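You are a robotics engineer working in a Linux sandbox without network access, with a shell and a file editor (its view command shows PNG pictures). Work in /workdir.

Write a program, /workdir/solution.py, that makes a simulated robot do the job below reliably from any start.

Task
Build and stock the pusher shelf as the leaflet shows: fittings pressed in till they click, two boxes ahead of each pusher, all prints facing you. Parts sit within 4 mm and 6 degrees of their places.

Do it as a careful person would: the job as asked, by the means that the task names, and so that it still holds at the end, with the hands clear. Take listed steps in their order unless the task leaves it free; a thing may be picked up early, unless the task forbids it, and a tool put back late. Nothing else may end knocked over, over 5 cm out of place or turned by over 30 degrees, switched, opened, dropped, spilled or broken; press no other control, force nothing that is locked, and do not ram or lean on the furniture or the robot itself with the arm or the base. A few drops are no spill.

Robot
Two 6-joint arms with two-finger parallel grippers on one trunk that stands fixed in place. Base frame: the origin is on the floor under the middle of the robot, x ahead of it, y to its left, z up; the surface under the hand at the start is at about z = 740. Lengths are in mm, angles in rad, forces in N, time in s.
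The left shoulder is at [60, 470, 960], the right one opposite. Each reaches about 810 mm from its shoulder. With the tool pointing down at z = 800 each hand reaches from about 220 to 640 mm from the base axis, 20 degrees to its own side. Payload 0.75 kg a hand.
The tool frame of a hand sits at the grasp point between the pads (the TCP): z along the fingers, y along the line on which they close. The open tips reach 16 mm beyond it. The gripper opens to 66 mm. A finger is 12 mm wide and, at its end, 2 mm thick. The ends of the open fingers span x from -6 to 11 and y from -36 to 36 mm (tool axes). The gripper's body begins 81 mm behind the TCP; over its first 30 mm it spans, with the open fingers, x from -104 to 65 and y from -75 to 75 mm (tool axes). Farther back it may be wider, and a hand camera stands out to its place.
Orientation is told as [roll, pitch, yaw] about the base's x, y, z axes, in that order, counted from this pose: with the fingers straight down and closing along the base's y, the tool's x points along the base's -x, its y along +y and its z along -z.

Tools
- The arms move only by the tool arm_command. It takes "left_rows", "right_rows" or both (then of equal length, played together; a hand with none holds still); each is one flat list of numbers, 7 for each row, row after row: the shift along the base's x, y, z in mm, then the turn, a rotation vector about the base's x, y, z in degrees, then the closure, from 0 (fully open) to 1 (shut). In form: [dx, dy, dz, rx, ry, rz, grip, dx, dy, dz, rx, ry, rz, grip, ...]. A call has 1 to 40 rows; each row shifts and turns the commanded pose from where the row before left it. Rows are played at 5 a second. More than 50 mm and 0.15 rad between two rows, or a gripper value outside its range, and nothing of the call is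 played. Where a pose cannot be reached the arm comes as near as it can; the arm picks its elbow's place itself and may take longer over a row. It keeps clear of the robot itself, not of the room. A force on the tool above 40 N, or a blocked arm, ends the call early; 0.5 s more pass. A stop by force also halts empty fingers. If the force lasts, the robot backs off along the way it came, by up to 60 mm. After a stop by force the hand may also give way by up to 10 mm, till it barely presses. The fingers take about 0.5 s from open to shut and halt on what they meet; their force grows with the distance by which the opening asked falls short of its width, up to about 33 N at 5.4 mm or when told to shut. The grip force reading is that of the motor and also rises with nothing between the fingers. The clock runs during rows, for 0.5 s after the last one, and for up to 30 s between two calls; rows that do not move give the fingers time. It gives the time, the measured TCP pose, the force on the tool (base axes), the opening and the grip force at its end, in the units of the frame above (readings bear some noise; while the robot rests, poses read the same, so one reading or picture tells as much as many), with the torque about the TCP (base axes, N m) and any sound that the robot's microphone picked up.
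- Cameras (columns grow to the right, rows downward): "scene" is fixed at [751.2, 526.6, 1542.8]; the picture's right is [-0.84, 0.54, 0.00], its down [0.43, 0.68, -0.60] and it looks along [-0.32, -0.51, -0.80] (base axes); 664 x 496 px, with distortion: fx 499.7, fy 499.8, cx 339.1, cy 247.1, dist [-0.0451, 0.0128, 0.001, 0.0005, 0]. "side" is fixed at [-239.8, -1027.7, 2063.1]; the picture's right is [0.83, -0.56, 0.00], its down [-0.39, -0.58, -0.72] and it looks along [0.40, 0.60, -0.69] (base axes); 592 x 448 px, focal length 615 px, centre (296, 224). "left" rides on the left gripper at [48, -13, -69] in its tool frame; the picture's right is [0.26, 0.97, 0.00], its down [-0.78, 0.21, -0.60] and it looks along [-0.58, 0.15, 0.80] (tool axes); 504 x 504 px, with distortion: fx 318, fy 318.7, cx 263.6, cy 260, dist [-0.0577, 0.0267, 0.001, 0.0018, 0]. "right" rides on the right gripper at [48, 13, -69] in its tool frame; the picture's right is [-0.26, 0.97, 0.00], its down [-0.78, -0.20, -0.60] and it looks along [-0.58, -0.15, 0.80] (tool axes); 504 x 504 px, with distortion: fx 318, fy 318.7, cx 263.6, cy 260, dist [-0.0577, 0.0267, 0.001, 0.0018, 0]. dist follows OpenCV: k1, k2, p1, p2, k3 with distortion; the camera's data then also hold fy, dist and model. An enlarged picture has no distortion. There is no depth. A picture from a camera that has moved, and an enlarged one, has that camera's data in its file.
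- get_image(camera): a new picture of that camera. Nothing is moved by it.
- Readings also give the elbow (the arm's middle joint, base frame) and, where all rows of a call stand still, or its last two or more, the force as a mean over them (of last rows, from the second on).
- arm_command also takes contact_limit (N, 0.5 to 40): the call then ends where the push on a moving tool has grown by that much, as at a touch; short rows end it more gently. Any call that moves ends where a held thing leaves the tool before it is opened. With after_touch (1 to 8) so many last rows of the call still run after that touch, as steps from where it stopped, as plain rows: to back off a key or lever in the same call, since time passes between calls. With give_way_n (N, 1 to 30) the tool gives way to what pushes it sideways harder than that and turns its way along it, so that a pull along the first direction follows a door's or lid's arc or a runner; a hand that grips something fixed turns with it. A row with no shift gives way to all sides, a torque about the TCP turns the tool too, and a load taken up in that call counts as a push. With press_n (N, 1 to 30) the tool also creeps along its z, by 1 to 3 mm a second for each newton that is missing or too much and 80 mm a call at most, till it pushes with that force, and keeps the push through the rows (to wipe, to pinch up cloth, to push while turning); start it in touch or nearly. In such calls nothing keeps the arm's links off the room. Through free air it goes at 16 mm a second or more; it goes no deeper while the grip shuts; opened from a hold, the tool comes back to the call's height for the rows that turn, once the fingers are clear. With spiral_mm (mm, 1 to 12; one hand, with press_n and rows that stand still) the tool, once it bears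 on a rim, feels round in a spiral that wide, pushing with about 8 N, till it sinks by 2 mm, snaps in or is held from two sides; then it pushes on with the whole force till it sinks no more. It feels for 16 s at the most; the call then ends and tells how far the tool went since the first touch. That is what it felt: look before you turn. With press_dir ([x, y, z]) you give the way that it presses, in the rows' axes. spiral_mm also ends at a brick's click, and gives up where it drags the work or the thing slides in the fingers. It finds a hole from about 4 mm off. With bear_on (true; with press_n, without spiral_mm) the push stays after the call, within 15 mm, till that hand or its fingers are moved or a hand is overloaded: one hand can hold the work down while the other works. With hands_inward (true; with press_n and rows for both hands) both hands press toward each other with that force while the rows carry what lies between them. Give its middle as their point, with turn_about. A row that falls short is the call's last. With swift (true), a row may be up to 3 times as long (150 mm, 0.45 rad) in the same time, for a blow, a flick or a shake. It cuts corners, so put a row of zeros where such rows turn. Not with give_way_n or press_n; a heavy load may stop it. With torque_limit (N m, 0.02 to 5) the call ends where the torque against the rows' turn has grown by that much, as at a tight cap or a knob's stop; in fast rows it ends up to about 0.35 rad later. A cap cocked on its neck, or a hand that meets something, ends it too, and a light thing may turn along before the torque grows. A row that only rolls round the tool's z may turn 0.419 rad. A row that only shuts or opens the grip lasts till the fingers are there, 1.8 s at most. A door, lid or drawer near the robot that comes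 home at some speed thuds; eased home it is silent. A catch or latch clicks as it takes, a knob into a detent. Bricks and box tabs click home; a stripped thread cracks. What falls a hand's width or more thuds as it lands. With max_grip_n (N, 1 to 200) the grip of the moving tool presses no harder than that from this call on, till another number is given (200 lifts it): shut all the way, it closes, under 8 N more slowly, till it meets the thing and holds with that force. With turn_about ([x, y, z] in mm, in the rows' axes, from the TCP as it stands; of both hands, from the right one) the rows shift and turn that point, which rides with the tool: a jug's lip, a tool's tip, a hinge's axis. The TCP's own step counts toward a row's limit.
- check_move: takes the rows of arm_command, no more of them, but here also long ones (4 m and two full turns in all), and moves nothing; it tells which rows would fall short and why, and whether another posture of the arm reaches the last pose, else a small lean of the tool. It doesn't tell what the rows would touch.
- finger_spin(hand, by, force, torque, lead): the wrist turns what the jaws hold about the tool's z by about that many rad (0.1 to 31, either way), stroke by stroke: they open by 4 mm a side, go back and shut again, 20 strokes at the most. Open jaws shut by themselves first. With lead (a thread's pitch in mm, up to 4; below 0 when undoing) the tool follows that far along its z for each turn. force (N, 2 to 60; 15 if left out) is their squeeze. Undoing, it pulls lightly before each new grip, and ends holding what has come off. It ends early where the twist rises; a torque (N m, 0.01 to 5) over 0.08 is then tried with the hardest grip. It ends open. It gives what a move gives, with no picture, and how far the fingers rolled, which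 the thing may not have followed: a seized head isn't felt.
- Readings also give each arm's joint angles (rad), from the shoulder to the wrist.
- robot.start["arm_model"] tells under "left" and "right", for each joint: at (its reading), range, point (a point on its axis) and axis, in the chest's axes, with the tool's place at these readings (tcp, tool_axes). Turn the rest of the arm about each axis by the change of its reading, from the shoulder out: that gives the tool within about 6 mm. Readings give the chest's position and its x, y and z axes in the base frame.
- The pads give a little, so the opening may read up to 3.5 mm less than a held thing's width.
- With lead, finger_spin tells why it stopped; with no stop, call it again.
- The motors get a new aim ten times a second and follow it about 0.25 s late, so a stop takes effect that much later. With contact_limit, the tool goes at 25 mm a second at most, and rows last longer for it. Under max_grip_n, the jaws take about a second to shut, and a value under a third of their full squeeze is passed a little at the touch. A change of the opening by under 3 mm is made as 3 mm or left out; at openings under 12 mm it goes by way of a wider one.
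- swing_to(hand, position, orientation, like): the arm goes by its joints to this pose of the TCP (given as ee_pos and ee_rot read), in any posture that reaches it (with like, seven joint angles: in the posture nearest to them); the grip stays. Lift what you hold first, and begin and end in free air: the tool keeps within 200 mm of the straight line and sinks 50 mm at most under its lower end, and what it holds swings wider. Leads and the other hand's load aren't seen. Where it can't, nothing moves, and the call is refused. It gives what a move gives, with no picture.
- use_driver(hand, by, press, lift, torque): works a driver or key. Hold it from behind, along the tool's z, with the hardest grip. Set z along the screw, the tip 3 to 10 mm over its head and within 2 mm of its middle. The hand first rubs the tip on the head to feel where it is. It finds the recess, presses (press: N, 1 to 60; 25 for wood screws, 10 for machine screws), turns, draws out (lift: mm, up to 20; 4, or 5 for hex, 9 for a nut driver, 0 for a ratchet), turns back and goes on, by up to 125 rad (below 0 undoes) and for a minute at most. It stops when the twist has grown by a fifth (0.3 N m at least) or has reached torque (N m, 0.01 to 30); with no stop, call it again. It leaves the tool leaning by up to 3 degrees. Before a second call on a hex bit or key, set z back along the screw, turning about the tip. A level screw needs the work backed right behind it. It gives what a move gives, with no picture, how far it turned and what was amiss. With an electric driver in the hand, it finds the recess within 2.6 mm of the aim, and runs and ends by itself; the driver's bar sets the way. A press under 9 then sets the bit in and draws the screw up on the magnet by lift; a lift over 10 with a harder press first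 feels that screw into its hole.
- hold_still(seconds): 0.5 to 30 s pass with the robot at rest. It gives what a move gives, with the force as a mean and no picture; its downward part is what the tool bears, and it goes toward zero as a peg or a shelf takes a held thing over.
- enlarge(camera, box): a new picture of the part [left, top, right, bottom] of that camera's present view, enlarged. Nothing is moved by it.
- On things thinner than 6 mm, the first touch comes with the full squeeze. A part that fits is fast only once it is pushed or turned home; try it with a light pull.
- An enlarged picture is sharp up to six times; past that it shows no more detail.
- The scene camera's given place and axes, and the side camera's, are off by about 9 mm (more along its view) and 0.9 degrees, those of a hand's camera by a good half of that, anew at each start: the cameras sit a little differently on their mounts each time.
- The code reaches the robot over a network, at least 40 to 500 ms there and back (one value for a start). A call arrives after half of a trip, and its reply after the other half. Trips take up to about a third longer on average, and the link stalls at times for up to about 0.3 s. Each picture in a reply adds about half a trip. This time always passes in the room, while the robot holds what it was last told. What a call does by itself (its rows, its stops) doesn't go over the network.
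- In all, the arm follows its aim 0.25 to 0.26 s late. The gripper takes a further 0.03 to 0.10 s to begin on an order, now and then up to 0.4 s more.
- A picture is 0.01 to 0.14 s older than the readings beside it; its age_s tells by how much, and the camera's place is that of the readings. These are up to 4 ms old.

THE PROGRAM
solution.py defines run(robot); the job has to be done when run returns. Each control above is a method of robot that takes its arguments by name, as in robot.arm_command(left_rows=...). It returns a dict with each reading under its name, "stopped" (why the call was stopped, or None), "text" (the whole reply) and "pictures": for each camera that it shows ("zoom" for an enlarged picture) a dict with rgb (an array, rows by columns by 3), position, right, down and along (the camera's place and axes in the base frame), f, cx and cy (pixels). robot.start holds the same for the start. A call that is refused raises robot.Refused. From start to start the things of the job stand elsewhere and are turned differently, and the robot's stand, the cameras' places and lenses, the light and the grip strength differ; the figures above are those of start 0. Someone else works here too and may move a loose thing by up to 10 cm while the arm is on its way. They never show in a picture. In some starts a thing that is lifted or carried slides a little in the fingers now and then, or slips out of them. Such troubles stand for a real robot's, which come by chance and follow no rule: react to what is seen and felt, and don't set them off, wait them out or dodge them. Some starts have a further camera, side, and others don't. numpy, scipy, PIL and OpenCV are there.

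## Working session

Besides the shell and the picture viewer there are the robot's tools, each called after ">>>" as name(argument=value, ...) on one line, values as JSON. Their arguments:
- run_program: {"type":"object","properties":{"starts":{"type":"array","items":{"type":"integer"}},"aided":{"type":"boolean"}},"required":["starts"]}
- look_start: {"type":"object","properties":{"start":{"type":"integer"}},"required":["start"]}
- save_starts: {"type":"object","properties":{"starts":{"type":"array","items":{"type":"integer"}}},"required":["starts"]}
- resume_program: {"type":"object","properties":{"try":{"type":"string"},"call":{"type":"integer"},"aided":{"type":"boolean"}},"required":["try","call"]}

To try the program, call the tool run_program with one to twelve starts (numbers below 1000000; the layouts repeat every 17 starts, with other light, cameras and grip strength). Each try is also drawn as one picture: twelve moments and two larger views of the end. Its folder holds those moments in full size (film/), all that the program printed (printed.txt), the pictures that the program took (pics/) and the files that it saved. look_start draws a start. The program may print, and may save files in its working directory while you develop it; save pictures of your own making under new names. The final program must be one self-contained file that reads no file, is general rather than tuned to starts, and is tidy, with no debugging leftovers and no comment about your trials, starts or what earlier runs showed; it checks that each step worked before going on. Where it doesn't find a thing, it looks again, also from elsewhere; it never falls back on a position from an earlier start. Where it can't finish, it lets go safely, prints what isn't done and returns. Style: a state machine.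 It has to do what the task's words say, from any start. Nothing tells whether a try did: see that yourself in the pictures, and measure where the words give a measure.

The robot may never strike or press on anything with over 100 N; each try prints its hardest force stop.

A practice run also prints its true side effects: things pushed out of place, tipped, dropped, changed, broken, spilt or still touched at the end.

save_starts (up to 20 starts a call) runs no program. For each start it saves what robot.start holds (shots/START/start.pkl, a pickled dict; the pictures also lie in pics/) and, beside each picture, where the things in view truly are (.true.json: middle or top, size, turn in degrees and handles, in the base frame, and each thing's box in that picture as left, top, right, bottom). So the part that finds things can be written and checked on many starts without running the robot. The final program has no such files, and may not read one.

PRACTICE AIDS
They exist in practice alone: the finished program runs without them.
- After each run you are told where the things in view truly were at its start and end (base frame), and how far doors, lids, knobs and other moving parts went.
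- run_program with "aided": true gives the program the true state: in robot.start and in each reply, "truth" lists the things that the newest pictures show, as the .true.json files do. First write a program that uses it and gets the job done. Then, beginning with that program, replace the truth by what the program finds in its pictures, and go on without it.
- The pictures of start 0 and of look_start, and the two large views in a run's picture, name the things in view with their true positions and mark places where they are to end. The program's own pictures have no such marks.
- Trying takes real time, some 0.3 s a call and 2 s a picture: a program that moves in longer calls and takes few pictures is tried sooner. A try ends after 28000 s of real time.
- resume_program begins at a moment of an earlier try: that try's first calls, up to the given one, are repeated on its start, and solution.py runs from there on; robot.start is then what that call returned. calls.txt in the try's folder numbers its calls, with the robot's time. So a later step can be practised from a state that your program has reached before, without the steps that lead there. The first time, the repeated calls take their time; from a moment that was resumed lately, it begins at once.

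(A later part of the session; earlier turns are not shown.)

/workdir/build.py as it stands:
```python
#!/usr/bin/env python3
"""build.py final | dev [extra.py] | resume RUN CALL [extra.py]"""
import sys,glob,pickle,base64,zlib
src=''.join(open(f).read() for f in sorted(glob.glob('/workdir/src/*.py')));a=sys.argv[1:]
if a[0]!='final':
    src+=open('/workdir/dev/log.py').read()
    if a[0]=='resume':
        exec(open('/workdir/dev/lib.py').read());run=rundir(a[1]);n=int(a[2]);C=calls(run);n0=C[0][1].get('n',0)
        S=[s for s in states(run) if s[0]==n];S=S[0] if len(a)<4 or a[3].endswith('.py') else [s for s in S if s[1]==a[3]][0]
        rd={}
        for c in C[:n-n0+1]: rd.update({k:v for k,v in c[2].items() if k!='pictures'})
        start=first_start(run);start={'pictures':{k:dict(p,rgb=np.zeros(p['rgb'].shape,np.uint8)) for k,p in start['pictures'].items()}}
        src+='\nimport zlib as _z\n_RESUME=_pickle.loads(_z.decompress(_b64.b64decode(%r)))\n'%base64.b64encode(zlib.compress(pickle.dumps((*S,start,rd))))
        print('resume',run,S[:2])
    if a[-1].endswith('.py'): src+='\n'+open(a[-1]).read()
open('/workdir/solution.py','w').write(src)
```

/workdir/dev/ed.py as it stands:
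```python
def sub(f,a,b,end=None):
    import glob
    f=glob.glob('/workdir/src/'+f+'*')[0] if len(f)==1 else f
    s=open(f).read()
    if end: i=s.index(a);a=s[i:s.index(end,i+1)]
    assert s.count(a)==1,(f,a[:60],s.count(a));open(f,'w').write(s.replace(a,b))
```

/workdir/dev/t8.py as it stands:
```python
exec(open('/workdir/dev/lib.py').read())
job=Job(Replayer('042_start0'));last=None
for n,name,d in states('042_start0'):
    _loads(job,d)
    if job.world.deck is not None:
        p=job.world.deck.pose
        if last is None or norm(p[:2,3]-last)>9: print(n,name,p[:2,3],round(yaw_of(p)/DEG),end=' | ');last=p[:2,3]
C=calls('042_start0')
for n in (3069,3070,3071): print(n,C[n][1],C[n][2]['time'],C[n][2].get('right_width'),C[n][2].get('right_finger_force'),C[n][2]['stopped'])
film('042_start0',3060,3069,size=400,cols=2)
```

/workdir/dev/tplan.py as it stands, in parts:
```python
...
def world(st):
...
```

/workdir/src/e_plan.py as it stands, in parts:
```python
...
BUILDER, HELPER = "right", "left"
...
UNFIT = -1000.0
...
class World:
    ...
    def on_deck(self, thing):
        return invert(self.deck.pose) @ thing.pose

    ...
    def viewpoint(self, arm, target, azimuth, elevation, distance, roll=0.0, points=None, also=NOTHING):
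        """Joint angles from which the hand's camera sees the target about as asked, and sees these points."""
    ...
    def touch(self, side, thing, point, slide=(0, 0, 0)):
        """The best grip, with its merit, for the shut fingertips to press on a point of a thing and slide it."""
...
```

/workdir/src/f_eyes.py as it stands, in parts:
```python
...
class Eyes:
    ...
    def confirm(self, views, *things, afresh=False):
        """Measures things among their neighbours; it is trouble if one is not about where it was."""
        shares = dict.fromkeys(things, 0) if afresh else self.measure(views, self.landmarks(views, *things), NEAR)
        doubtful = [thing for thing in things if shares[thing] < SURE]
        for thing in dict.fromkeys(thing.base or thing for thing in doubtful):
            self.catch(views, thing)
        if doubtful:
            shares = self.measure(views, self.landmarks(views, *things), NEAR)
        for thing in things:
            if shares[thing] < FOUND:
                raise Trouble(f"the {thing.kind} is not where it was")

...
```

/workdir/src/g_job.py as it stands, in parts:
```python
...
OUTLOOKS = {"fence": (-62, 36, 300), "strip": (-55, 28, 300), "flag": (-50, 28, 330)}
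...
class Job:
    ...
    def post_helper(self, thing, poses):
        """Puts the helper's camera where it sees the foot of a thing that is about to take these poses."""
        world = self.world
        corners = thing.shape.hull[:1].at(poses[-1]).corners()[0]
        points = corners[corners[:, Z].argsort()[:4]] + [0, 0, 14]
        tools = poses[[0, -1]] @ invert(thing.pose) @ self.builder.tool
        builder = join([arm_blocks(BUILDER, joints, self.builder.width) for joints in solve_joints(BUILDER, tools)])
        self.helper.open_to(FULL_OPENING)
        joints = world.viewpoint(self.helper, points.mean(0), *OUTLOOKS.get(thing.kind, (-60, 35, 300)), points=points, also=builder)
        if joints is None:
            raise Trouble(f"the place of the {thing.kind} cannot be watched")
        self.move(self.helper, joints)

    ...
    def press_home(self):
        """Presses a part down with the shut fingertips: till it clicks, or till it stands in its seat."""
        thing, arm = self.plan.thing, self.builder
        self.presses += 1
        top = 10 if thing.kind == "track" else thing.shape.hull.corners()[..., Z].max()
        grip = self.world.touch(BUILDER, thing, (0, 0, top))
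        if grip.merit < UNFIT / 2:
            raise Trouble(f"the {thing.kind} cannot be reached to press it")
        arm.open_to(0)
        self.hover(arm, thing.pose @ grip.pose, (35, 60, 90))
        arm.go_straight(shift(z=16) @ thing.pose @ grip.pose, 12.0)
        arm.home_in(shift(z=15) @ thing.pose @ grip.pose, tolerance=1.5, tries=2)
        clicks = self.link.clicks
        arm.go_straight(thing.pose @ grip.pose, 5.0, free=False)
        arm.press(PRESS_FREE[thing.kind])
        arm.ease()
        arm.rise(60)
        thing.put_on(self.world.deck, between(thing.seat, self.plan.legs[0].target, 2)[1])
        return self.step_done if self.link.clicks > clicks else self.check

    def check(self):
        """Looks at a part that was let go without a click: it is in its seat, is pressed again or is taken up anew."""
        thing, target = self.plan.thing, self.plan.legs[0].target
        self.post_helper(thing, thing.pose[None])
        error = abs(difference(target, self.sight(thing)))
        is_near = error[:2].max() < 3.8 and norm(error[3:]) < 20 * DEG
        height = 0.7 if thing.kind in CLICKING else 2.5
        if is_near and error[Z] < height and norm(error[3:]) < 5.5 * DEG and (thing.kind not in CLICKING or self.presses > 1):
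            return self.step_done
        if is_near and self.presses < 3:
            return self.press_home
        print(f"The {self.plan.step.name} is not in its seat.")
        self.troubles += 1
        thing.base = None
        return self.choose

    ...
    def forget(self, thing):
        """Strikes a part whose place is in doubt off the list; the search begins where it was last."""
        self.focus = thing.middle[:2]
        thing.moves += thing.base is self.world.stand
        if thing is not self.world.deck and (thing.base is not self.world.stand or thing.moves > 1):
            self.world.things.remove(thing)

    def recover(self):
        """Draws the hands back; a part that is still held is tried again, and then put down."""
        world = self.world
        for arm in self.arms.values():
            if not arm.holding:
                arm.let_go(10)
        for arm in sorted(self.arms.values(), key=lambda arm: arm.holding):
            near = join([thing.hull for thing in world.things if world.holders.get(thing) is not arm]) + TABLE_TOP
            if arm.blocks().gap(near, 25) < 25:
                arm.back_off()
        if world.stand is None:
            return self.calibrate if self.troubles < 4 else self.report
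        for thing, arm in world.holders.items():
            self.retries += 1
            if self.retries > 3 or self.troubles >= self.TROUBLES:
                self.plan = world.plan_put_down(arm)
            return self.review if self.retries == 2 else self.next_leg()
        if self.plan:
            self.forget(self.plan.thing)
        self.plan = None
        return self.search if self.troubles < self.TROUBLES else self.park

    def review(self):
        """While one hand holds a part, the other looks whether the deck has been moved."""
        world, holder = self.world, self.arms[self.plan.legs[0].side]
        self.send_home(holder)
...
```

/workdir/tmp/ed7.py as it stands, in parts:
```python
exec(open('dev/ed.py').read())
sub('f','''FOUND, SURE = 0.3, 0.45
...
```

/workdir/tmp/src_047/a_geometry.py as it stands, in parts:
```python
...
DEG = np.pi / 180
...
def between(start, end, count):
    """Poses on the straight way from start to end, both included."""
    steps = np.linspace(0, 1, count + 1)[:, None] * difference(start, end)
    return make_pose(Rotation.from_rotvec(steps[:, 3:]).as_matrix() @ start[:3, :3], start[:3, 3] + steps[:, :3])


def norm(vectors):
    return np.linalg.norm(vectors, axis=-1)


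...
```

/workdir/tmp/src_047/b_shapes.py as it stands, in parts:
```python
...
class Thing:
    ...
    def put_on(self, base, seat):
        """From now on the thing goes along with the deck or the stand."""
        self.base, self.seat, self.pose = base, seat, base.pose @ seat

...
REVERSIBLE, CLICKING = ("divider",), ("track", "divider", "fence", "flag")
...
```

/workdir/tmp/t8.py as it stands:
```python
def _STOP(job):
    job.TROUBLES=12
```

View /workdir/tmp/a.png

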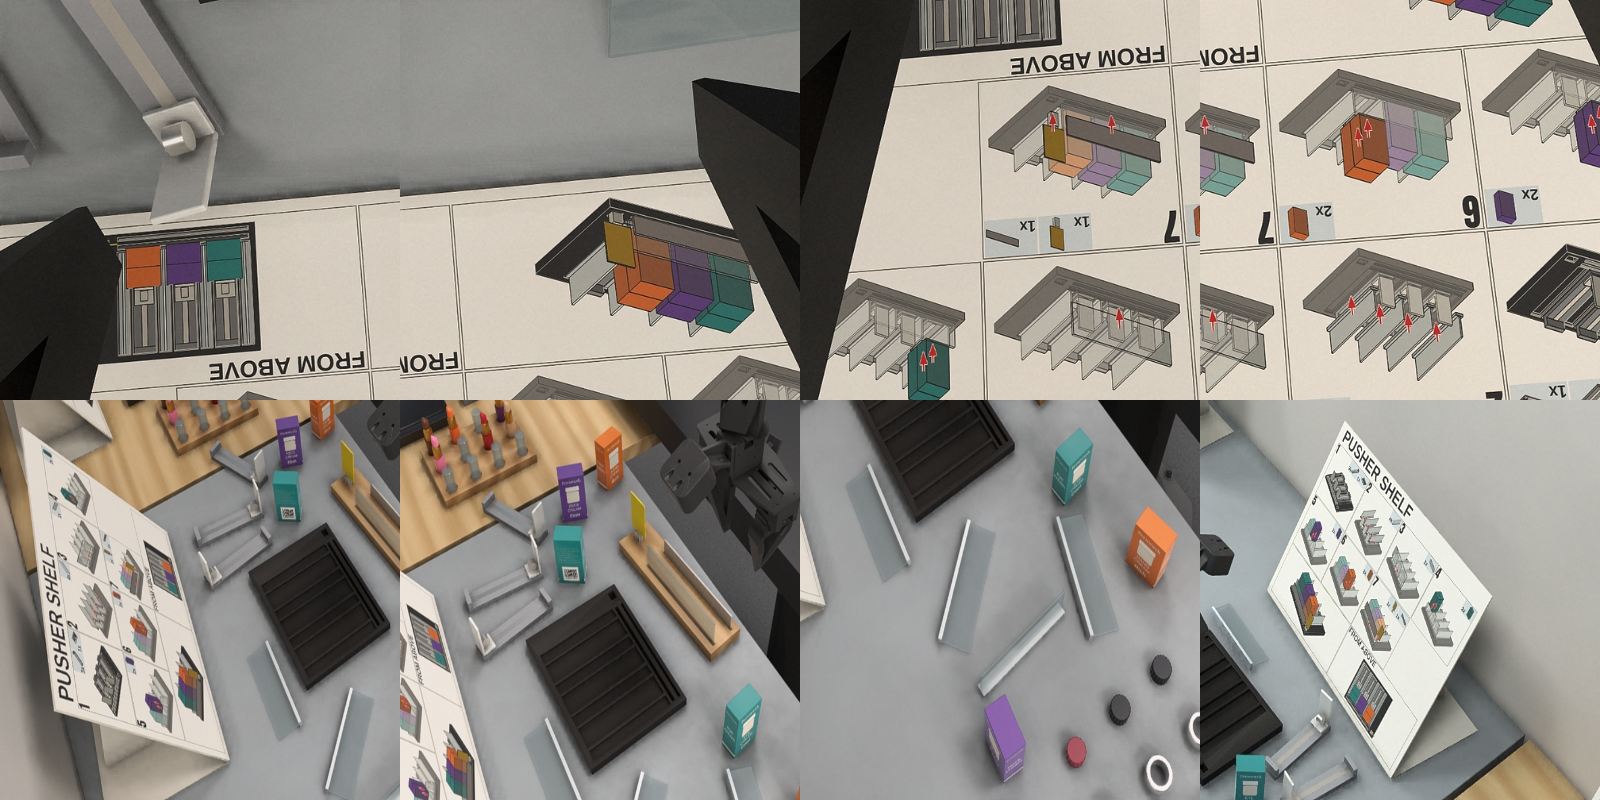

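```bash
cd /workdir; ls runs | tail -62 | tr '\n' ' '; for r in runs/03[2-8]* runs/04[0-2]*; do echo "== $r $(wc -l < $r/calls.txt) $(head -1 $r/calls.txt)"; grep -i -h "strip\|snap\|heard" $r/printed.txt | head -4 | cut -c1-160; done; for r in runs/04[3-5]*; do echo $r; python3 dev/brief.py ${r#runs/} 0 9999 1 | grep -A5 "reach strip" | grep -v "^\[" | cut -c1-260 | head -5; done
```

```text
027_start0 028_start0 029_start0 030_start0 031_start0 032_start0 033_start0 034_start0 035_start0 036_start0 037_start0 038_start0 039_start0 039_start1 039_start2 039_start3 039_start4 039_start5 039_start6 039_start7 039_start8 040_start0 040_start1 040_start2 040_start3 040_start4 040_start5 040_start6 040_start7 040_start8 041_start0 041_start2 041_start4 041_start6 042_start0 042_start2 042_start4 043_start0 044_start0 044_start13 044_start4 044_start6 045_start0 045_start1 045_start13 045_start2 045_start3 045_start4 045_start6 045_start9 046_start17 046_start18 046_start19 046_start20 046_start22 046_start25 046_start26 046_start27 046_start28 046_start29 046_start31 046_start32 == runs/032_start0 192 1 3.9 s arm_command
== runs/033_start0 217 1 3.9 s arm_command
== runs/034_start0 256 1 3.9 s arm_command
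== runs/035_start0 237 1 3.9 s arm_command
== runs/036_start0 298 1 3.9 s arm_command
== runs/037_start0 272 1 3.9 s arm_command
== runs/038_start0 342 1 3.9 s arm_command
== runs/040_start0 62 1 1.7 s arm_command
== runs/040_start1 62 1 1.5 s arm_command
== runs/040_start2 62 1 1.9 s arm_command
== runs/040_start3 62 1 1.9 s arm_command
== runs/040_start4 62 1 1.3 s arm_command
== runs/040_start5 62 1 1.3 s arm_command
== runs/040_start6 62 1 1.2 s arm_command
== runs/040_start7 62 1 1.2 s arm_command
== runs/040_start8 62 1 1.7 s arm_command
== runs/041_start0 143 1 1.7 s arm_command
== runs/041_start2 207 1 1.9 s arm_command
== runs/041_start4 62 1 1.3 s arm_command
== runs/041_start6 172 1 1.2 s arm_command
== runs/042_start0 3113 1 1.7 s arm_command
Not done: left track, middle track, divider 1, divider 2, divider 3, divider 4, fence, first teal box, second teal box, first purple box, second purple box, fir
== runs/042_start2 1642 1 1.9 s arm_command
Trouble: there is no way to go on with the price strip
Trouble: there is no place to put the strip down
Trouble: there is no place to put the strip down
Trouble: there is no place to put the strip down
== runs/042_start4 1550 1 1.3 s arm_command
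Not done: second teal box, first purple box, second purple box, first orange box, second orange box, price strip, flag
runs/043_start0
runs/044_start0
runs/044_start13
runs/044_start4
 156:pick 157 take width 1.9 tip [372.2 -13.4 773.1]
 158:insert S[-2 0.4 85.3 13.7 -1.2 -0.3]
 162:fit_in h1 S[4.2 2.2 10.9 16 -1.1 -0.6] h2 S[0 -0.1 14.2 14.8 0.2 -0.1] P6@38.8 P8@37.1 P11@35.4 P14@33.8 S[1.5 2.3 -8.9 12.5 1.8 -1]
 182:press_home h0 P12@45.1 P15@45.0 P19@44.7 P25@44.5 P30@44.4 P32@44.5
runs/044_start6
runs/045_start0
runs/045_start1
runs/045_start13
 126:pick 127 take width 1.7 tip [279.8 55.5 773.3]
 128:insert S[0.4 -8.7 42.2 1.2 -0.5 -2.2]
 132:fit_in h3 S[-3.2 0.3 14.1 -1.8 1.3 1] h2 S[0.5 -0.6 14.9 0.6 0.1 0] P18@41.1 P23@41.0 P28@40.9 P22@34.0 P26@33.9 P30@33.7 P35@33.6 P36@33.0 S[2.3 -0.4 5.3 -1 -1.2 0.3] P14@33.2 P17@33.1 P20@33.0 P24@32.8 P28@32.7 P32@32.4 P36@32.2 S[-0.9 1.7 5.9 1.1 -2.2 
 166:recover
 167:set_down h1
runs/045_start2
 920:pick 921 take width 1.8 tip [348.1 -48.5 772.9]
 922:insert S[9.1 0.9 138.8 17.8 1.4 -0.3]
 926:fit_in h1 S[-1 -1.3 13.4 10.6 0.5 0] h1 S[1.2 -0.1 12.6 13.3 -0.3 -0.3] h2 P10@34.3 P13@33.8 S[-2 3.5 6.1 15.2 1.5 -0.7] P16@32.4 S[0.1 4.8 5.5 18.9 1.2 -1.1] !!fit_in the price strip does not go in
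 947:recover
 948:insert S[2.1 -8.9 134.9 19.9 0.5 0.3]
runs/045_start3
runs/045_start4
 131:pick 132 take width 1.9 tip [372.9 -18.4 772.5]
 133:insert S[-0.3 1 36 3.5 -4.4 -0.5]
 137:fit_in h2 S[1.5 0.8 12.3 0.1 -0.2 -0.6] h3 S[-0.3 -0.2 14 -1.9 0.4 0.2] h0 S[0.3 0.1 13.8 0.2 0.1 0.1] P8@35.3 P6@31.8 P12@31.4 P15@31.4 P20@31.4 P25@31.3 P29@31.3 P33@31.2 P36@31.1 S[1.4 0.5 -4.3 1.7 -2.4 0.5]
 166:press_home h0 P9@43.3 P14@43.2 P19@43.3 P24@43.3 P29@43.3 P32@43.3 P37@43.3 !!press_home the price strip does not click
 180:recover
runs/045_start6
 808:pick 809 take width 1.8 tip [295.3 104.9 772.8]
 810:insert S[-2.6 0.2 142.1 14.7 -1.5 -1.2]
 814:fit_in h3 S[5.9 1 10.6 12.5 -0.3 1.3] h2 S[-0.2 -2.1 16.1 13.8 -2.1 -1.3] h1 S[0.8 -0.5 15.3 13.8 -1.6 -0.8] h3 S[-2.4 4.6 9.3 14.4 0.6 1.1] P15@43.2 S[-3.3 7.9 11.1 16.5 -0.4 -0.6] !!fit_in the price strip does not go in
 842:recover
 843:insert S[3.9 -2.2 128.7 16.9 -0.7 1]
runs/045_start9Traceback (most recent call last):
  File "/workdir/dev/brief.py", line 7, in <module>
    for l in open(d+'/log.txt'):
             ~~~~^^^^^^^^^^^^^^
FileNotFoundError: [Errno 2] No such file or directory: '/workdir/runs/043_start0/log.txt'
```

```bash
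cd /workdir; cat > tmp/ed8.py <<'EOF'
exec(open('dev/ed.py').read())
sub('f','''        for thing in dict.fromkeys(thing.base or thing for thing in doubtful):
''','''        for thing in dict.fromkeys(thing.base if thing.base is self.world.stand else thing for thing in doubtful):
''')
sub('g','''        grip = self.world.touch(BUILDER, thing, (0, 0, top))
        if grip.merit < UNFIT / 2:
''','''        grips = (self.world.touch(BUILDER, thing, aside * thing.shape.length * [1, 1, 0] + [0, 0, top]) for aside in (0, 28, -28))
        grip = next((grip for grip in grips if grip.merit > UNFIT / 2), None)
        if grip is None:
''')
sub('g','''        if is_near and error[Z] < height and norm(error[3:]) < 5.5 * DEG and (thing.kind not in CLICKING or self.presses > 1):
''','''        if is_near and error[Z] < height and norm(error[3:]) < (5.5 + self.presses) * DEG and (thing.kind not in CLICKING or self.presses > 1):
''')
sub('g','''        joints = world.viewpoint(self.helper, points.mean(0), *OUTLOOKS.get(thing.kind, (-60, 35, 300)), points=points, also=builder)
''','''        outlook = OUTLOOKS.get(thing.kind, (-60, 35, 300)) + world.random.uniform((-15, -3, -30), (15, 12, 30)) * (self.retries > 0)
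        joints = world.viewpoint(self.helper, points.mean(0), *outlook, points=points, also=builder)
''')
sub('g','''        if self.plan:
            self.forget(self.plan.thing)
''','''        if self.plan:
            thing, step = self.plan.thing, self.plan.step
            if step and len(self.plan.legs) == 1 and norm((world.on_deck(thing) - step.seat)[:3, 3]) < 40 and self.retries < 5:
                self.retries += 1
                thing.put_on(world.deck, self.plan.legs[0].target)
                return self.check
            self.forget(thing)
''')
sub('g','''        """Draws the hands back; a part that is still held is tried again, and then put down."""''','''        """Draws the hands back.  A held part is tried again, and then put down; one left at its seat is checked."""''')
EOF
python3 tmp/ed8.py; sed -n '/    def recover/,/    def review/p' src/g_job.py
```

```text
    def recover(self):
        """Draws the hands back.  A held part is tried again, and then put down; one left at its seat is checked."""
        world = self.world
        for arm in self.arms.values():
            if not arm.holding:
                arm.let_go(10)
        for arm in sorted(self.arms.values(), key=lambda arm: arm.holding):
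            near = join([thing.hull for thing in world.things if world.holders.get(thing) is not arm]) + TABLE_TOP
            if arm.blocks().gap(near, 25) < 25:
                arm.back_off()
        if world.stand is None:
            return self.calibrate if self.troubles < 4 else self.report
        for thing, arm in world.holders.items():
            self.retries += 1
            if self.retries > 3 or self.troubles >= self.TROUBLES:
                self.plan = world.plan_put_down(arm)
            return self.review if self.retries == 2 else self.next_leg()
        if self.plan:
            thing, step = self.plan.thing, self.plan.step
            if step and len(self.plan.legs) == 1 and norm((world.on_deck(thing) - step.seat)[:3, 3]) < 40 and self.retries < 5:
                self.retries += 1
                thing.put_on(world.deck, self.plan.legs[0].target)
                return self.check
            self.forget(thing)
        self.plan = None
        return self.search if self.troubles < self.TROUBLES else self.park

    def review(self):
```

```bash
cd /workdir; python3 - <<'EOF'
exec(open('dev/ed.py').read())
sub('g','''                thing.put_on(world.deck, self.plan.legs[0].target)
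                return self.check
''','''                thing.put_on(world.deck, between(world.on_deck(thing), self.plan.legs[0].target, 2)[1])
                return self.check
''')
EOF
./build.py dev tmp/t8.py; python3 -c "import solution"; rm -rf tmp/src_047; cp -r src tmp/src_047; free -m | head -2
```

```text
               total        used        free      shared  buff/cache   available
Mem:            3984         388        3359          13         468        3596
```

>>> run_program(starts=[34,35,37,38,39,41,42,45,46,48])

```text
start 34: the program ran to its end; ended at 254 s after 128 calls; force stops 0; side effects: push deck is still touched; picture: runs/047_start34/film.png
truly, at the start (base frame, mm): pusher shelf deck middle [493.0, -25.0, 748.0], turned -90.0 degrees; eye cream box middle [364.0, 176.0, 781.0], turned -174.0 degrees; eye cream box middle [455.0, -206.0, 781.0], turned -36.0 degrees; neck cream box middle [609.0, 360.0, 781.0], turned 85.0 degrees; neck cream box middle [392.0, -316.0, 781.0], turned 159.0 degrees; hand cream box middle [335.0, 313.0, 781.0], turned 103.0 degrees; hand cream box middle [294.0, -343.0, 781.0], turned -167.0 degrees; price strip middle [288.0, -48.0, 764.0], turned -84.0 degrees; lane divider middle [557.0, 194.0, 745.0], turned 132.0 degrees; lane divider middle [629.0, 57.0, 745.0], turned -3.0 degrees; lane divider middle [411.0, 274.0, 745.0], turned 162.0 degrees; lane divider middle [533.0, 292.0, 762.0], turned -86.0 degrees; front fence middle [328.0, -44.0, 771.0], turned -84.0 degrees; pusher track middle [585.0, -178.0, 750.0], turned 97.0 degrees; pusher track middle [570.0, -254.0, 750.0], turned -96.0 degrees; pusher track middle [498.0, -364.0, 751.0], turned -155.0 degrees
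truly, at the end (base frame, mm): pusher shelf deck middle [493.0, -25.0, 748.0], turned -90.0 degrees; eye cream box middle [364.0, 176.0, 781.0], turned -174.0 degrees; eye cream box middle [437.0, -241.0, 781.0], turned 1.0 degrees; neck cream box middle [609.0, 360.0, 781.0], turned 85.0 degrees; neck cream box middle [392.0, -316.0, 781.0], turned 159.0 degrees; hand cream box middle [335.0, 313.0, 781.0], turned 103.0 degrees; hand cream box middle [294.0, -343.0, 781.0], turned -167.0 degrees; price strip middle [288.0, -48.0, 764.0], turned -84.0 degrees; lane divider middle [557.0, 194.0, 745.0], turned 132.0 degrees; lane divider middle [629.0, 57.0, 745.0], turned -3.0 degrees; lane divider middle [411.0, 274.0, 745.0], turned 162.0 degrees; lane divider middle [533.0, 292.0, 762.0], turned -86.0 degrees; front fence middle [328.0, -44.0, 771.0], turned -84.0 degrees; pusher track middle [371.0, -407.0, 750.0], turned -91.0 degrees; pusher track middle [570.0, -254.0, 750.0], turned -96.0 degrees; pusher track middle [498.0, -364.0, 751.0], turned -155.0 degrees
Trouble: the track is not where it was
^
  File "solution.py", line 2078, in slide_deck
    arm.take_weight(4)
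    ~~~~~~~~~~~~~~~^^^
  File "solution.py", line 2426, in f
    if after: after(s, r, b, _time.process_time() - t, *a, **kw)
              ~~~~~^^^^^^^^^^^^^^^^^^^^^^^^^^^^^^^^^^^^^^^^^^^^^
  File "solution.py", line 2457, in <lambda>
    _wrap(Arm, 'take_weight', None, lambda s, r, b, t, *a, **k: _say('    %d take_weight %s' % (_n(), r * 1e3)))
                                                                                                      ~~^~~~~
TypeError: unsupported operand type(s) for *: 'NoneType' and 'float'

start 35: the program ran to its end; ended at 325 s after 173 calls; force stops 0; side effects: push deck is still touched; picture: runs/047_start35/film.png
truly, at the start (base frame, mm): pusher shelf deck middle [503.0, 118.0, 748.0], turned -88.0 degrees; eye cream box middle [415.0, 391.0, 781.0], turned 82.0 degrees; eye cream box middle [410.0, -163.0, 781.0], turned 178.0 degrees; neck cream box middle [308.0, 331.0, 781.0], turned 152.0 degrees; neck cream box middle [291.0, -79.0, 781.0], turned -126.0 degrees; hand cream box middle [626.0, 361.0, 781.0], turned 167.0 degrees; hand cream box middle [398.0, -114.0, 781.0], turned 2.0 degrees; price strip middle [331.0, 148.0, 764.0], turned -92.0 degrees; lane divider middle [597.0, 298.0, 762.0], turned -91.0 degrees; lane divider middle [644.0, 133.0, 745.0], turned 4.0 degrees; lane divider middle [636.0, 481.0, 745.0], turned 80.0 degrees; lane divider middle [318.0, 462.0, 745.0], turned 54.0 degrees; front fence middle [371.0, 146.0, 771.0], turned -92.0 degrees; pusher track middle [534.0, -51.0, 750.0], turned -98.0 degrees; pusher track middle [586.0, -121.0, 750.0], turned 84.0 degrees; pusher track middle [567.0, -234.0, 751.0], turned -126.0 degrees
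truly, at the end (base frame, mm): pusher shelf deck middle [513.0, 37.0, 748.0], turned -88.0 degrees; eye cream box middle [415.0, 391.0, 781.0], turned 82.0 degrees; eye cream box middle [424.0, -268.0, 781.0], turned -1.0 degrees; neck cream box middle [308.0, 331.0, 781.0], turned 152.0 degrees; neck cream box middle [291.0, -79.0, 781.0], turned -126.0 degrees; hand cream box middle [626.0, 361.0, 781.0], turned 167.0 degrees; hand cream box middle [351.0, -80.0, 781.0], turned 73.0 degrees; price strip middle [331.0, 148.0, 764.0], turned -92.0 degrees; lane divider middle [597.0, 298.0, 762.0], turned -91.0 degrees; lane divider middle [644.0, 133.0, 745.0], turned 4.0 degrees; lane divider middle [636.0, 481.0, 745.0], turned 80.0 degrees; lane divider middle [318.0, 462.0, 745.0], turned 54.0 degrees; front fence middle [371.0, 146.0, 771.0], turned -92.0 degrees; pusher track middle [337.0, -201.0, 751.0], turned 17.0 degrees; pusher track middle [269.0, -214.0, 751.0], turned -1.0 degrees; pusher track middle [540.0, -281.0, 750.0], turned 90.0 degrees
Trouble: the deck has been moved
^
  File "solution.py", line 2078, in slide_deck
    arm.take_weight(4)
    ~~~~~~~~~~~~~~~^^^
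  File "solution.py", line 2426, in f
    if after: after(s, r, b, _time.process_time() - t, *a, **kw)
              ~~~~~^^^^^^^^^^^^^^^^^^^^^^^^^^^^^^^^^^^^^^^^^^^^^
  File "solution.py", line 2457, in <lambda>
    _wrap(Arm, 'take_weight', None, lambda s, r, b, t, *a, **k: _say('    %d take_weight %s' % (_n(), r * 1e3)))
                                                                                                      ~~^~~~~
TypeError: unsupported operand type(s) for *: 'NoneType' and 'float'

start 37: the program ran to its end; ended at 303 s after 155 calls; force stops 0; side effects: push deck is still touched; picture: runs/047_start37/film.png
truly, at the start (base frame, mm): pusher shelf deck middle [551.0, 65.0, 748.0], turned -159.0 degrees; eye cream box middle [345.0, 322.0, 781.0], turned 14.0 degrees; eye cream box middle [269.0, -154.0, 781.0], turned 86.0 degrees; neck cream box middle [277.0, 317.0, 781.0], turned -56.0 degrees; neck cream box middle [318.0, -169.0, 781.0], turned 103.0 degrees; hand cream box middle [282.0, 235.0, 781.0], turned 168.0 degrees; hand cream box middle [270.0, -21.0, 781.0], turned -78.0 degrees; price strip middle [321.0, 55.0, 764.0], turned -90.0 degrees; lane divider middle [570.0, 233.0, 745.0], turned -87.0 degrees; lane divider middle [580.0, 380.0, 745.0], turned 103.0 degrees; lane divider middle [531.0, 287.0, 762.0], turned -90.0 degrees; lane divider middle [455.0, 318.0, 747.0], turned -96.0 degrees; front fence middle [361.0, 55.0, 771.0], turned -90.0 degrees; pusher track middle [497.0, -149.0, 750.0], turned 89.0 degrees; pusher track middle [593.0, -333.0, 751.0], turned 177.0 degrees; pusher track middle [457.0, -327.0, 750.0], turned 97.0 degrees
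truly, at the end (base frame, mm): pusher shelf deck middle [551.0, 65.0, 748.0], turned -159.0 degrees; eye cream box middle [345.0, 322.0, 781.0], turned 14.0 degrees; eye cream box middle [269.0, -154.0, 781.0], turned 86.0 degrees; neck cream box middle [277.0, 317.0, 781.0], turned -56.0 degrees; neck cream box middle [318.0, -169.0, 781.0], turned 103.0 degrees; hand cream box middle [282.0, 235.0, 781.0], turned 168.0 degrees; hand cream box middle [270.0, -21.0, 781.0], turned -78.0 degrees; price strip middle [321.0, 55.0, 764.0], turned -90.0 degrees; lane divider middle [570.0, 233.0, 745.0], turned -87.0 degrees; lane divider middle [580.0, 380.0, 745.0], turned 103.0 degrees; lane divider middle [531.0, 287.0, 762.0], turned -90.0 degrees; lane divider middle [455.0, 318.0, 747.0], turned -96.0 degrees; front fence middle [361.0, 55.0, 771.0], turned -90.0 degrees; pusher track middle [445.0, -258.0, 750.0], turned -89.0 degrees; pusher track middle [593.0, -333.0, 751.0], turned 177.0 degrees; pusher track middle [457.0, -327.0, 750.0], turned 97.0 degrees
Trouble: the stand and the boxes are not all to be seen
^
  File "solution.py", line 2078, in slide_deck
    arm.take_weight(4)
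    ~~~~~~~~~~~~~~~^^^
  File "solution.py", line 2426, in f
    if after: after(s, r, b, _time.process_time() - t, *a, **kw)
              ~~~~~^^^^^^^^^^^^^^^^^^^^^^^^^^^^^^^^^^^^^^^^^^^^^
  File "solution.py", line 2457, in <lambda>
    _wrap(Arm, 'take_weight', None, lambda s, r, b, t, *a, **k: _say('    %d take_weight %s' % (_n(), r * 1e3)))
                                                                                                      ~~^~~~~
TypeError: unsupported operand type(s) for *: 'NoneType' and 'float'

start 38: the program ran to its end; ended at 229 s after 109 calls; force stops 0; side effects: push deck is still touched; picture: runs/047_start38/film.png
truly, at the start (base frame, mm): pusher shelf deck middle [564.0, -68.0, 748.0], turned -93.0 degrees; eye cream box middle [314.0, 235.0, 781.0], turned 94.0 degrees; eye cream box middle [295.0, -350.0, 781.0], turned 99.0 degrees; neck cream box middle [438.0, 301.0, 781.0], turned -83.0 degrees; neck cream box middle [367.0, -356.0, 781.0], turned 80.0 degrees; hand cream box middle [518.0, 308.0, 781.0], turned 13.0 degrees; hand cream box middle [329.0, -230.0, 781.0], turned 49.0 degrees; price strip middle [364.0, -16.0, 764.0], turned -83.0 degrees; lane divider middle [408.0, 187.0, 745.0], turned 7.0 degrees; lane divider middle [561.0, 118.0, 762.0], turned -77.0 degrees; lane divider middle [636.0, 254.0, 745.0], turned -2.0 degrees; lane divider middle [525.0, 217.0, 762.0], turned -95.0 degrees; front fence middle [404.0, -11.0, 771.0], turned -83.0 degrees; pusher track middle [495.0, -227.0, 750.0], turned -91.0 degrees; pusher track middle [633.0, -321.0, 750.0], turned 135.0 degrees; pusher track middle [465.0, -427.0, 751.0], turned 160.0 degrees
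truly, at the end (base frame, mm): pusher shelf deck middle [563.0, -67.0, 748.0], turned -93.0 degrees; eye cream box middle [314.0, 235.0, 781.0], turned 94.0 degrees; eye cream box middle [295.0, -350.0, 781.0], turned 99.0 degrees; neck cream box middle [438.0, 301.0, 781.0], turned -83.0 degrees; neck cream box middle [367.0, -356.0, 781.0], turned 80.0 degrees; hand cream box middle [518.0, 308.0, 781.0], turned 13.0 degrees; hand cream box middle [329.0, -230.0, 781.0], turned 49.0 degrees; price strip middle [364.0, -16.0, 764.0], turned -83.0 degrees; lane divider middle [408.0, 187.0, 745.0], turned 7.0 degrees; lane divider middle [561.0, 118.0, 762.0], turned -77.0 degrees; lane divider middle [636.0, 254.0, 745.0], turned -2.0 degrees; lane divider middle [525.0, 217.0, 762.0], turned -95.0 degrees; front fence middle [404.0, -11.0, 771.0], turned -83.0 degrees; pusher track middle [296.0, -108.0, 750.0], turned 0.0 degrees; pusher track middle [576.0, -385.0, 751.0], turned 163.0 degrees; pusher track middle [465.0, -427.0, 751.0], turned 160.0 degrees
^
  File "solution.py", line 2078, in slide_deck
    arm.take_weight(4)
    ~~~~~~~~~~~~~~~^^^
  File "solution.py", line 2426, in f
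    if after: after(s, r, b, _time.process_time() - t, *a, **kw)
              ~~~~~^^^^^^^^^^^^^^^^^^^^^^^^^^^^^^^^^^^^^^^^^^^^^
  File "solution.py", line 2457, in <lambda>
    _wrap(Arm, 'take_weight', None, lambda s, r, b, t, *a, **k: _say('    %d take_weight %s' % (_n(), r * 1e3)))
                                                                                                      ~~^~~~~
TypeError: unsupported operand type(s) for *: 'NoneType' and 'float'

start 39: the program ran to its end; ended at 300 s after 153 calls; force stops 0; side effects: push deck is still touched; picture: runs/047_start39/film.png
truly, at the start (base frame, mm): pusher shelf deck middle [584.0, 56.0, 748.0], turned -88.0 degrees; eye cream box middle [406.0, 319.0, 781.0], turned -19.0 degrees; eye cream box middle [438.0, -94.0, 781.0], turned -5.0 degrees; neck cream box middle [772.0, 390.0, 781.0], turned -71.0 degrees; neck cream box middle [414.0, -194.0, 781.0], turned 5.0 degrees; hand cream box middle [317.0, 232.0, 781.0], turned -101.0 degrees; hand cream box middle [401.0, -279.0, 781.0], turned -153.0 degrees; price strip middle [394.0, 131.0, 764.0], turned -96.0 degrees; lane divider middle [630.0, 243.0, 745.0], turned -99.0 degrees; lane divider middle [571.0, 367.0, 745.0], turned 18.0 degrees; lane divider middle [439.0, 440.0, 745.0], turned -68.0 degrees; lane divider middle [324.0, 392.0, 745.0], turned -175.0 degrees; front fence middle [434.0, 127.0, 771.0], turned -96.0 degrees; pusher track middle [598.0, -103.0, 750.0], turned -95.0 degrees; pusher track middle [552.0, -171.0, 750.0], turned -87.0 degrees; pusher track middle [571.0, -254.0, 750.0], turned 61.0 degrees
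truly, at the end (base frame, mm): pusher shelf deck middle [584.0, 57.0, 748.0], turned -88.0 degrees; eye cream box middle [406.0, 319.0, 781.0], turned -19.0 degrees; eye cream box middle [438.0, -94.0, 781.0], turned -5.0 degrees; neck cream box middle [772.0, 390.0, 781.0], turned -71.0 degrees; neck cream box middle [326.0, -270.0, 781.0], turned -108.0 degrees; hand cream box middle [317.0, 232.0, 781.0], turned -101.0 degrees; hand cream box middle [401.0, -279.0, 781.0], turned -153.0 degrees; price strip middle [394.0, 131.0, 764.0], turned -96.0 degrees; lane divider middle [630.0, 243.0, 745.0], turned -99.0 degrees; lane divider middle [571.0, 367.0, 745.0], turned 18.0 degrees; lane divider middle [439.0, 440.0, 745.0], turned -68.0 degrees; lane divider middle [324.0, 392.0, 745.0], turned -175.0 degrees; front fence middle [434.0, 127.0, 771.0], turned -96.0 degrees; pusher track middle [331.0, -144.0, 750.0], turned -163.0 degrees; pusher track middle [310.0, 20.0, 750.0], turned 0.0 degrees; pusher track middle [453.0, -198.0, 750.0], turned 179.0 degrees
^
  File "solution.py", line 2078, in slide_deck
    arm.take_weight(4)
    ~~~~~~~~~~~~~~~^^^
  File "solution.py", line 2426, in f
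    if after: after(s, r, b, _time.process_time() - t, *a, **kw)
              ~~~~~^^^^^^^^^^^^^^^^^^^^^^^^^^^^^^^^^^^^^^^^^^^^^
  File "solution.py", line 2457, in <lambda>
    _wrap(Arm, 'take_weight', None, lambda s, r, b, t, *a, **k: _say('    %d take_weight %s' % (_n(), r * 1e3)))
                                                                                                      ~~^~~~~
TypeError: unsupported operand type(s) for *: 'NoneType' and 'float'

start 41: the program ran to its end; ended at 239 s after 123 calls; force stops 0; side effects: push deck is still touched; picture: runs/047_start41/film.png
truly, at the start (base frame, mm): pusher shelf deck middle [478.0, 80.0, 748.0], turned 4.0 degrees; eye cream box middle [410.0, 450.0, 781.0], turned -64.0 degrees; eye cream box middle [276.0, -151.0, 781.0], turned 98.0 degrees; neck cream box middle [280.0, 468.0, 781.0], turned 57.0 degrees; neck cream box middle [361.0, -172.0, 781.0], turned 148.0 degrees; hand cream box middle [314.0, 269.0, 781.0], turned -69.0 degrees; hand cream box middle [322.0, -290.0, 781.0], turned 179.0 degrees; price strip middle [267.0, 105.0, 764.0], turned -90.0 degrees; lane divider middle [599.0, 441.0, 745.0], turned 89.0 degrees; lane divider middle [418.0, 300.0, 745.0], turned -154.0 degrees; lane divider middle [274.0, 352.0, 745.0], turned -84.0 degrees; lane divider middle [565.0, 328.0, 745.0], turned -153.0 degrees; front fence middle [307.0, 105.0, 771.0], turned -90.0 degrees; pusher track middle [421.0, -85.0, 750.0], turned -70.0 degrees; pusher track middle [474.0, -162.0, 750.0], turned -90.0 degrees; pusher track middle [527.0, -215.0, 750.0], turned -88.0 degrees
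truly, at the end (base frame, mm): pusher shelf deck middle [478.0, 81.0, 748.0], turned 3.0 degrees; eye cream box middle [410.0, 450.0, 781.0], turned -64.0 degrees; eye cream box middle [276.0, -151.0, 781.0], turned 98.0 degrees; neck cream box middle [280.0, 468.0, 781.0], turned 57.0 degrees; neck cream box middle [241.0, -304.0, 781.0], turned 0.0 degrees; hand cream box middle [314.0, 269.0, 781.0], turned -69.0 degrees; hand cream box middle [322.0, -290.0, 781.0], turned 179.0 degrees; price strip middle [267.0, 105.0, 764.0], turned -90.0 degrees; lane divider middle [599.0, 441.0, 745.0], turned 89.0 degrees; lane divider middle [418.0, 300.0, 745.0], turned -154.0 degrees; lane divider middle [274.0, 352.0, 745.0], turned -84.0 degrees; lane divider middle [565.0, 328.0, 745.0], turned -153.0 degrees; front fence middle [307.0, 105.0, 771.0], turned -90.0 degrees; pusher track middle [468.0, -292.0, 751.0], turned -91.0 degrees; pusher track middle [290.0, -242.0, 750.0], turned 90.0 degrees; pusher track middle [527.0, -215.0, 750.0], turned -88.0 degrees
^
  File "solution.py", line 2078, in slide_deck
    arm.take_weight(4)
    ~~~~~~~~~~~~~~~^^^
  File "solution.py", line 2426, in f
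    if after: after(s, r, b, _time.process_time() - t, *a, **kw)
              ~~~~~^^^^^^^^^^^^^^^^^^^^^^^^^^^^^^^^^^^^^^^^^^^^^
  File "solution.py", line 2457, in <lambda>
    _wrap(Arm, 'take_weight', None, lambda s, r, b, t, *a, **k: _say('    %d take_weight %s' % (_n(), r * 1e3)))
                                                                                                      ~~^~~~~
TypeError: unsupported operand type(s) for *: 'NoneType' and 'float'

start 42: the program ran to its end; ended at 349 s after 161 calls; force stops 0; side effects: push deck is still touched; picture: runs/047_start42/film.png
truly, at the start (base frame, mm): pusher shelf deck middle [586.0, 67.0, 748.0], turned -3.0 degrees; eye cream box middle [377.0, 329.0, 781.0], turned 76.0 degrees; eye cream box middle [371.0, -177.0, 781.0], turned -115.0 degrees; neck cream box middle [319.0, 56.0, 781.0], turned -77.0 degrees; neck cream box middle [442.0, -197.0, 781.0], turned -106.0 degrees; hand cream box middle [376.0, 251.0, 781.0], turned -39.0 degrees; hand cream box middle [461.0, -287.0, 781.0], turned 60.0 degrees; price strip middle [370.0, 93.0, 764.0], turned -89.0 degrees; lane divider middle [513.0, 262.0, 745.0], turned 28.0 degrees; lane divider middle [684.0, 275.0, 745.0], turned 87.0 degrees; lane divider middle [495.0, 446.0, 745.0], turned -88.0 degrees; lane divider middle [670.0, 377.0, 762.0], turned -73.0 degrees; front fence middle [410.0, 94.0, 771.0], turned -89.0 degrees; pusher track middle [567.0, -102.0, 750.0], turned 86.0 degrees; pusher track middle [573.0, -166.0, 750.0], turned -84.0 degrees; pusher track middle [562.0, -281.0, 751.0], turned -25.0 degrees
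truly, at the end (base frame, mm): pusher shelf deck middle [586.0, 66.0, 748.0], turned -3.0 degrees; eye cream box middle [377.0, 329.0, 781.0], turned 76.0 degrees; eye cream box middle [371.0, -177.0, 781.0], turned -115.0 degrees; neck cream box middle [319.0, 56.0, 781.0], turned -77.0 degrees; neck cream box middle [395.0, -255.0, 781.0], turned 17.0 degrees; hand cream box middle [376.0, 251.0, 781.0], turned -39.0 degrees; hand cream box middle [436.0, -331.0, 781.0], turned 73.0 degrees; price strip middle [370.0, 93.0, 764.0], turned -89.0 degrees; lane divider middle [513.0, 262.0, 745.0], turned 28.0 degrees; lane divider middle [684.0, 275.0, 745.0], turned 87.0 degrees; lane divider middle [495.0, 446.0, 745.0], turned -88.0 degrees; lane divider middle [670.0, 377.0, 762.0], turned -73.0 degrees; front fence middle [410.0, 94.0, 771.0], turned -89.0 degrees; pusher track middle [316.0, -85.0, 750.0], turned -180.0 degrees; pusher track middle [319.0, -282.0, 751.0], turned -180.0 degrees; pusher track middle [557.0, -346.0, 750.0], turned 90.0 degrees
^
  File "solution.py", line 2078, in slide_deck
    arm.take_weight(4)
    ~~~~~~~~~~~~~~~^^^
  File "solution.py", line 2426, in f
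    if after: after(s, r, b, _time.process_time() - t, *a, **kw)
              ~~~~~^^^^^^^^^^^^^^^^^^^^^^^^^^^^^^^^^^^^^^^^^^^^^
  File "solution.py", line 2457, in <lambda>
    _wrap(Arm, 'take_weight', None, lambda s, r, b, t, *a, **k: _say('    %d take_weight %s' % (_n(), r * 1e3)))
                                                                                                      ~~^~~~~
TypeError: unsupported operand type(s) for *: 'NoneType' and 'float'

start 45: the program ran to its end; ended at 250 s after 123 calls; force stops 0; side effects: push deck is still touched; picture: runs/047_start45/film.png
truly, at the start (base frame, mm): pusher shelf deck middle [546.0, 15.0, 748.0], turned -170.0 degrees; eye cream box middle [303.0, 223.0, 781.0], turned -13.0 degrees; eye cream box middle [322.0, -111.0, 781.0], turned 175.0 degrees; neck cream box middle [380.0, 233.0, 781.0], turned 38.0 degrees; neck cream box middle [274.0, 35.0, 781.0], turned -101.0 degrees; hand cream box middle [530.0, 288.0, 781.0], turned -17.0 degrees; hand cream box middle [329.0, -238.0, 781.0], turned -85.0 degrees; price strip middle [325.0, 82.0, 764.0], turned -91.0 degrees; lane divider middle [523.0, 186.0, 745.0], turned 89.0 degrees; lane divider middle [510.0, 234.0, 762.0], turned -91.0 degrees; lane divider middle [480.0, 391.0, 745.0], turned -79.0 degrees; lane divider middle [614.0, 361.0, 745.0], turned -9.0 degrees; front fence middle [365.0, 82.0, 771.0], turned -91.0 degrees; pusher track middle [466.0, -152.0, 750.0], turned -97.0 degrees; pusher track middle [547.0, -226.0, 750.0], turned -92.0 degrees; pusher track middle [471.0, -333.0, 751.0], turned -146.0 degrees
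truly, at the end (base frame, mm): pusher shelf deck middle [547.0, 15.0, 748.0], turned -171.0 degrees; eye cream box middle [303.0, 223.0, 781.0], turned -13.0 degrees; eye cream box middle [322.0, -111.0, 781.0], turned 175.0 degrees; neck cream box middle [380.0, 233.0, 781.0], turned 38.0 degrees; neck cream box middle [274.0, 35.0, 781.0], turned -101.0 degrees; hand cream box middle [530.0, 288.0, 781.0], turned -17.0 degrees; hand cream box middle [329.0, -238.0, 781.0], turned -85.0 degrees; price strip middle [325.0, 82.0, 764.0], turned -91.0 degrees; lane divider middle [523.0, 186.0, 745.0], turned 89.0 degrees; lane divider middle [510.0, 234.0, 762.0], turned -91.0 degrees; lane divider middle [480.0, 391.0, 745.0], turned -79.0 degrees; lane divider middle [614.0, 361.0, 745.0], turned -9.0 degrees; front fence middle [365.0, 82.0, 771.0], turned -91.0 degrees; pusher track middle [568.0, -337.0, 751.0], turned -137.0 degrees; pusher track middle [362.0, -355.0, 751.0], turned 72.0 degrees; pusher track middle [471.0, -333.0, 751.0], turned -146.0 degrees
Trouble: the track is not where it was
^
  File "solution.py", line 2078, in slide_deck
    arm.take_weight(4)
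    ~~~~~~~~~~~~~~~^^^
  File "solution.py", line 2426, in f
    if after: after(s, r, b, _time.process_time() - t, *a, **kw)
              ~~~~~^^^^^^^^^^^^^^^^^^^^^^^^^^^^^^^^^^^^^^^^^^^^^
  File "solution.py", line 2457, in <lambda>
    _wrap(Arm, 'take_weight', None, lambda s, r, b, t, *a, **k: _say('    %d take_weight %s' % (_n(), r * 1e3)))
                                                                                                      ~~^~~~~
TypeError: unsupported operand type(s) for *: 'NoneType' and 'float'

start 46: the program ran to its end; ended at 287 s after 128 calls; force stops 0; side effects: push deck is still touched; picture: runs/047_start46/film.png
truly, at the start (base frame, mm): pusher shelf deck middle [529.0, -1.0, 748.0], turned -180.0 degrees; eye cream box middle [385.0, 262.0, 781.0], turned 113.0 degrees; eye cream box middle [359.0, -299.0, 781.0], turned 92.0 degrees; neck cream box middle [446.0, 219.0, 781.0], turned -63.0 degrees; neck cream box middle [377.0, -159.0, 781.0], turned 77.0 degrees; hand cream box middle [315.0, 301.0, 781.0], turned -172.0 degrees; hand cream box middle [306.0, -98.0, 781.0], turned 141.0 degrees; price strip middle [307.0, 113.0, 764.0], turned -84.0 degrees; lane divider middle [366.0, 382.0, 745.0], turned 102.0 degrees; lane divider middle [558.0, 247.0, 745.0], turned 70.0 degrees; lane divider middle [571.0, 145.0, 745.0], turned -88.0 degrees; lane divider middle [595.0, 352.0, 745.0], turned 86.0 degrees; front fence middle [347.0, 117.0, 771.0], turned -84.0 degrees; pusher track middle [529.0, -131.0, 750.0], turned -96.0 degrees; pusher track middle [497.0, -217.0, 750.0], turned -116.0 degrees; pusher track middle [471.0, -303.0, 750.0], turned -91.0 degrees
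truly, at the end (base frame, mm): pusher shelf deck middle [529.0, 0.0, 748.0], turned -180.0 degrees; eye cream box middle [385.0, 262.0, 781.0], turned 113.0 degrees; eye cream box middle [359.0, -299.0, 781.0], turned 92.0 degrees; neck cream box middle [446.0, 219.0, 781.0], turned -63.0 degrees; neck cream box middle [377.0, -159.0, 781.0], turned 77.0 degrees; hand cream box middle [315.0, 301.0, 781.0], turned -172.0 degrees; hand cream box middle [306.0, -98.0, 781.0], turned 141.0 degrees; price strip middle [307.0, 113.0, 764.0], turned -84.0 degrees; lane divider middle [366.0, 382.0, 745.0], turned 102.0 degrees; lane divider middle [558.0, 247.0, 745.0], turned 70.0 degrees; lane divider middle [466.0, 336.0, 745.0], turned 163.0 degrees; lane divider middle [595.0, 352.0, 745.0], turned 86.0 degrees; front fence middle [347.0, 117.0, 771.0], turned -84.0 degrees; pusher track middle [295.0, -234.0, 750.0], turned 0.0 degrees; pusher track middle [501.0, -249.0, 750.0], turned 90.0 degrees; pusher track middle [471.0, -303.0, 750.0], turned -91.0 degrees
^
  File "solution.py", line 2078, in slide_deck
    arm.take_weight(4)
    ~~~~~~~~~~~~~~~^^^
  File "solution.py", line 2426, in f
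    if after: after(s, r, b, _time.process_time() - t, *a, **kw)
              ~~~~~^^^^^^^^^^^^^^^^^^^^^^^^^^^^^^^^^^^^^^^^^^^^^
  File "solution.py", line 2457, in <lambda>
    _wrap(Arm, 'take_weight', None, lambda s, r, b, t, *a, **k: _say('    %d take_weight %s' % (_n(), r * 1e3)))
                                                                                                      ~~^~~~~
TypeError: unsupported operand type(s) for *: 'NoneType' and 'float'

start 48: the program ran to its end; ended at 289 s after 141 calls; force stops 0; side effects: push deck is still touched; picture: runs/047_start48/film.png
truly, at the start (base frame, mm): pusher shelf deck middle [601.0, 80.0, 748.0], turned -146.0 degrees; eye cream box middle [477.0, 416.0, 781.0], turned -91.0 degrees; eye cream box middle [366.0, -208.0, 781.0], turned -149.0 degrees; neck cream box middle [391.0, 411.0, 781.0], turned 127.0 degrees; neck cream box middle [351.0, -67.0, 781.0], turned 157.0 degrees; hand cream box middle [396.0, 293.0, 781.0], turned -96.0 degrees; hand cream box middle [416.0, -153.0, 781.0], turned -1.0 degrees; price strip middle [341.0, 151.0, 764.0], turned -88.0 degrees; lane divider middle [581.0, 245.0, 762.0], turned -90.0 degrees; lane divider middle [669.0, 300.0, 745.0], turned 104.0 degrees; lane divider middle [501.0, 304.0, 745.0], turned -82.0 degrees; lane divider middle [607.0, 413.0, 745.0], turned 75.0 degrees; front fence middle [381.0, 152.0, 771.0], turned -88.0 degrees; pusher track middle [607.0, -123.0, 750.0], turned -85.0 degrees; pusher track middle [609.0, -182.0, 750.0], turned 92.0 degrees; pusher track middle [611.0, -289.0, 751.0], turned -55.0 degrees
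truly, at the end (base frame, mm): pusher shelf deck middle [600.0, 80.0, 748.0], turned -146.0 degrees; eye cream box middle [477.0, 416.0, 781.0], turned -91.0 degrees; eye cream box middle [366.0, -208.0, 781.0], turned -149.0 degrees; neck cream box middle [391.0, 411.0, 781.0], turned 127.0 degrees; neck cream box middle [351.0, -67.0, 781.0], turned 157.0 degrees; hand cream box middle [396.0, 293.0, 781.0], turned -96.0 degrees; hand cream box middle [343.0, -152.0, 781.0], turned -90.0 degrees; price strip middle [341.0, 151.0, 764.0], turned -88.0 degrees; lane divider middle [581.0, 245.0, 762.0], turned -90.0 degrees; lane divider middle [669.0, 300.0, 745.0], turned 104.0 degrees; lane divider middle [501.0, 304.0, 745.0], turned -82.0 degrees; lane divider middle [607.0, 413.0, 745.0], turned 75.0 degrees; front fence middle [381.0, 152.0, 771.0], turned -88.0 degrees; pusher track middle [443.0, -311.0, 750.0], turned 90.0 degrees; pusher track middle [434.0, -264.0, 750.0], turned -90.0 degrees; pusher track middle [603.0, -301.0, 750.0], turned -90.0 degrees
^
  File "solution.py", line 2078, in slide_deck
    arm.take_weight(4)
    ~~~~~~~~~~~~~~~^^^
  File "solution.py", line 2426, in f
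    if after: after(s, r, b, _time.process_time() - t, *a, **kw)
              ~~~~~^^^^^^^^^^^^^^^^^^^^^^^^^^^^^^^^^^^^^^^^^^^^^
  File "solution.py", line 2457, in <lambda>
    _wrap(Arm, 'take_weight', None, lambda s, r, b, t, *a, **k: _say('    %d take_weight %s' % (_n(), r * 1e3)))
                                                                                                      ~~^~~~~
TypeError: unsupported operand type(s) for *: 'NoneType' and 'float'
```

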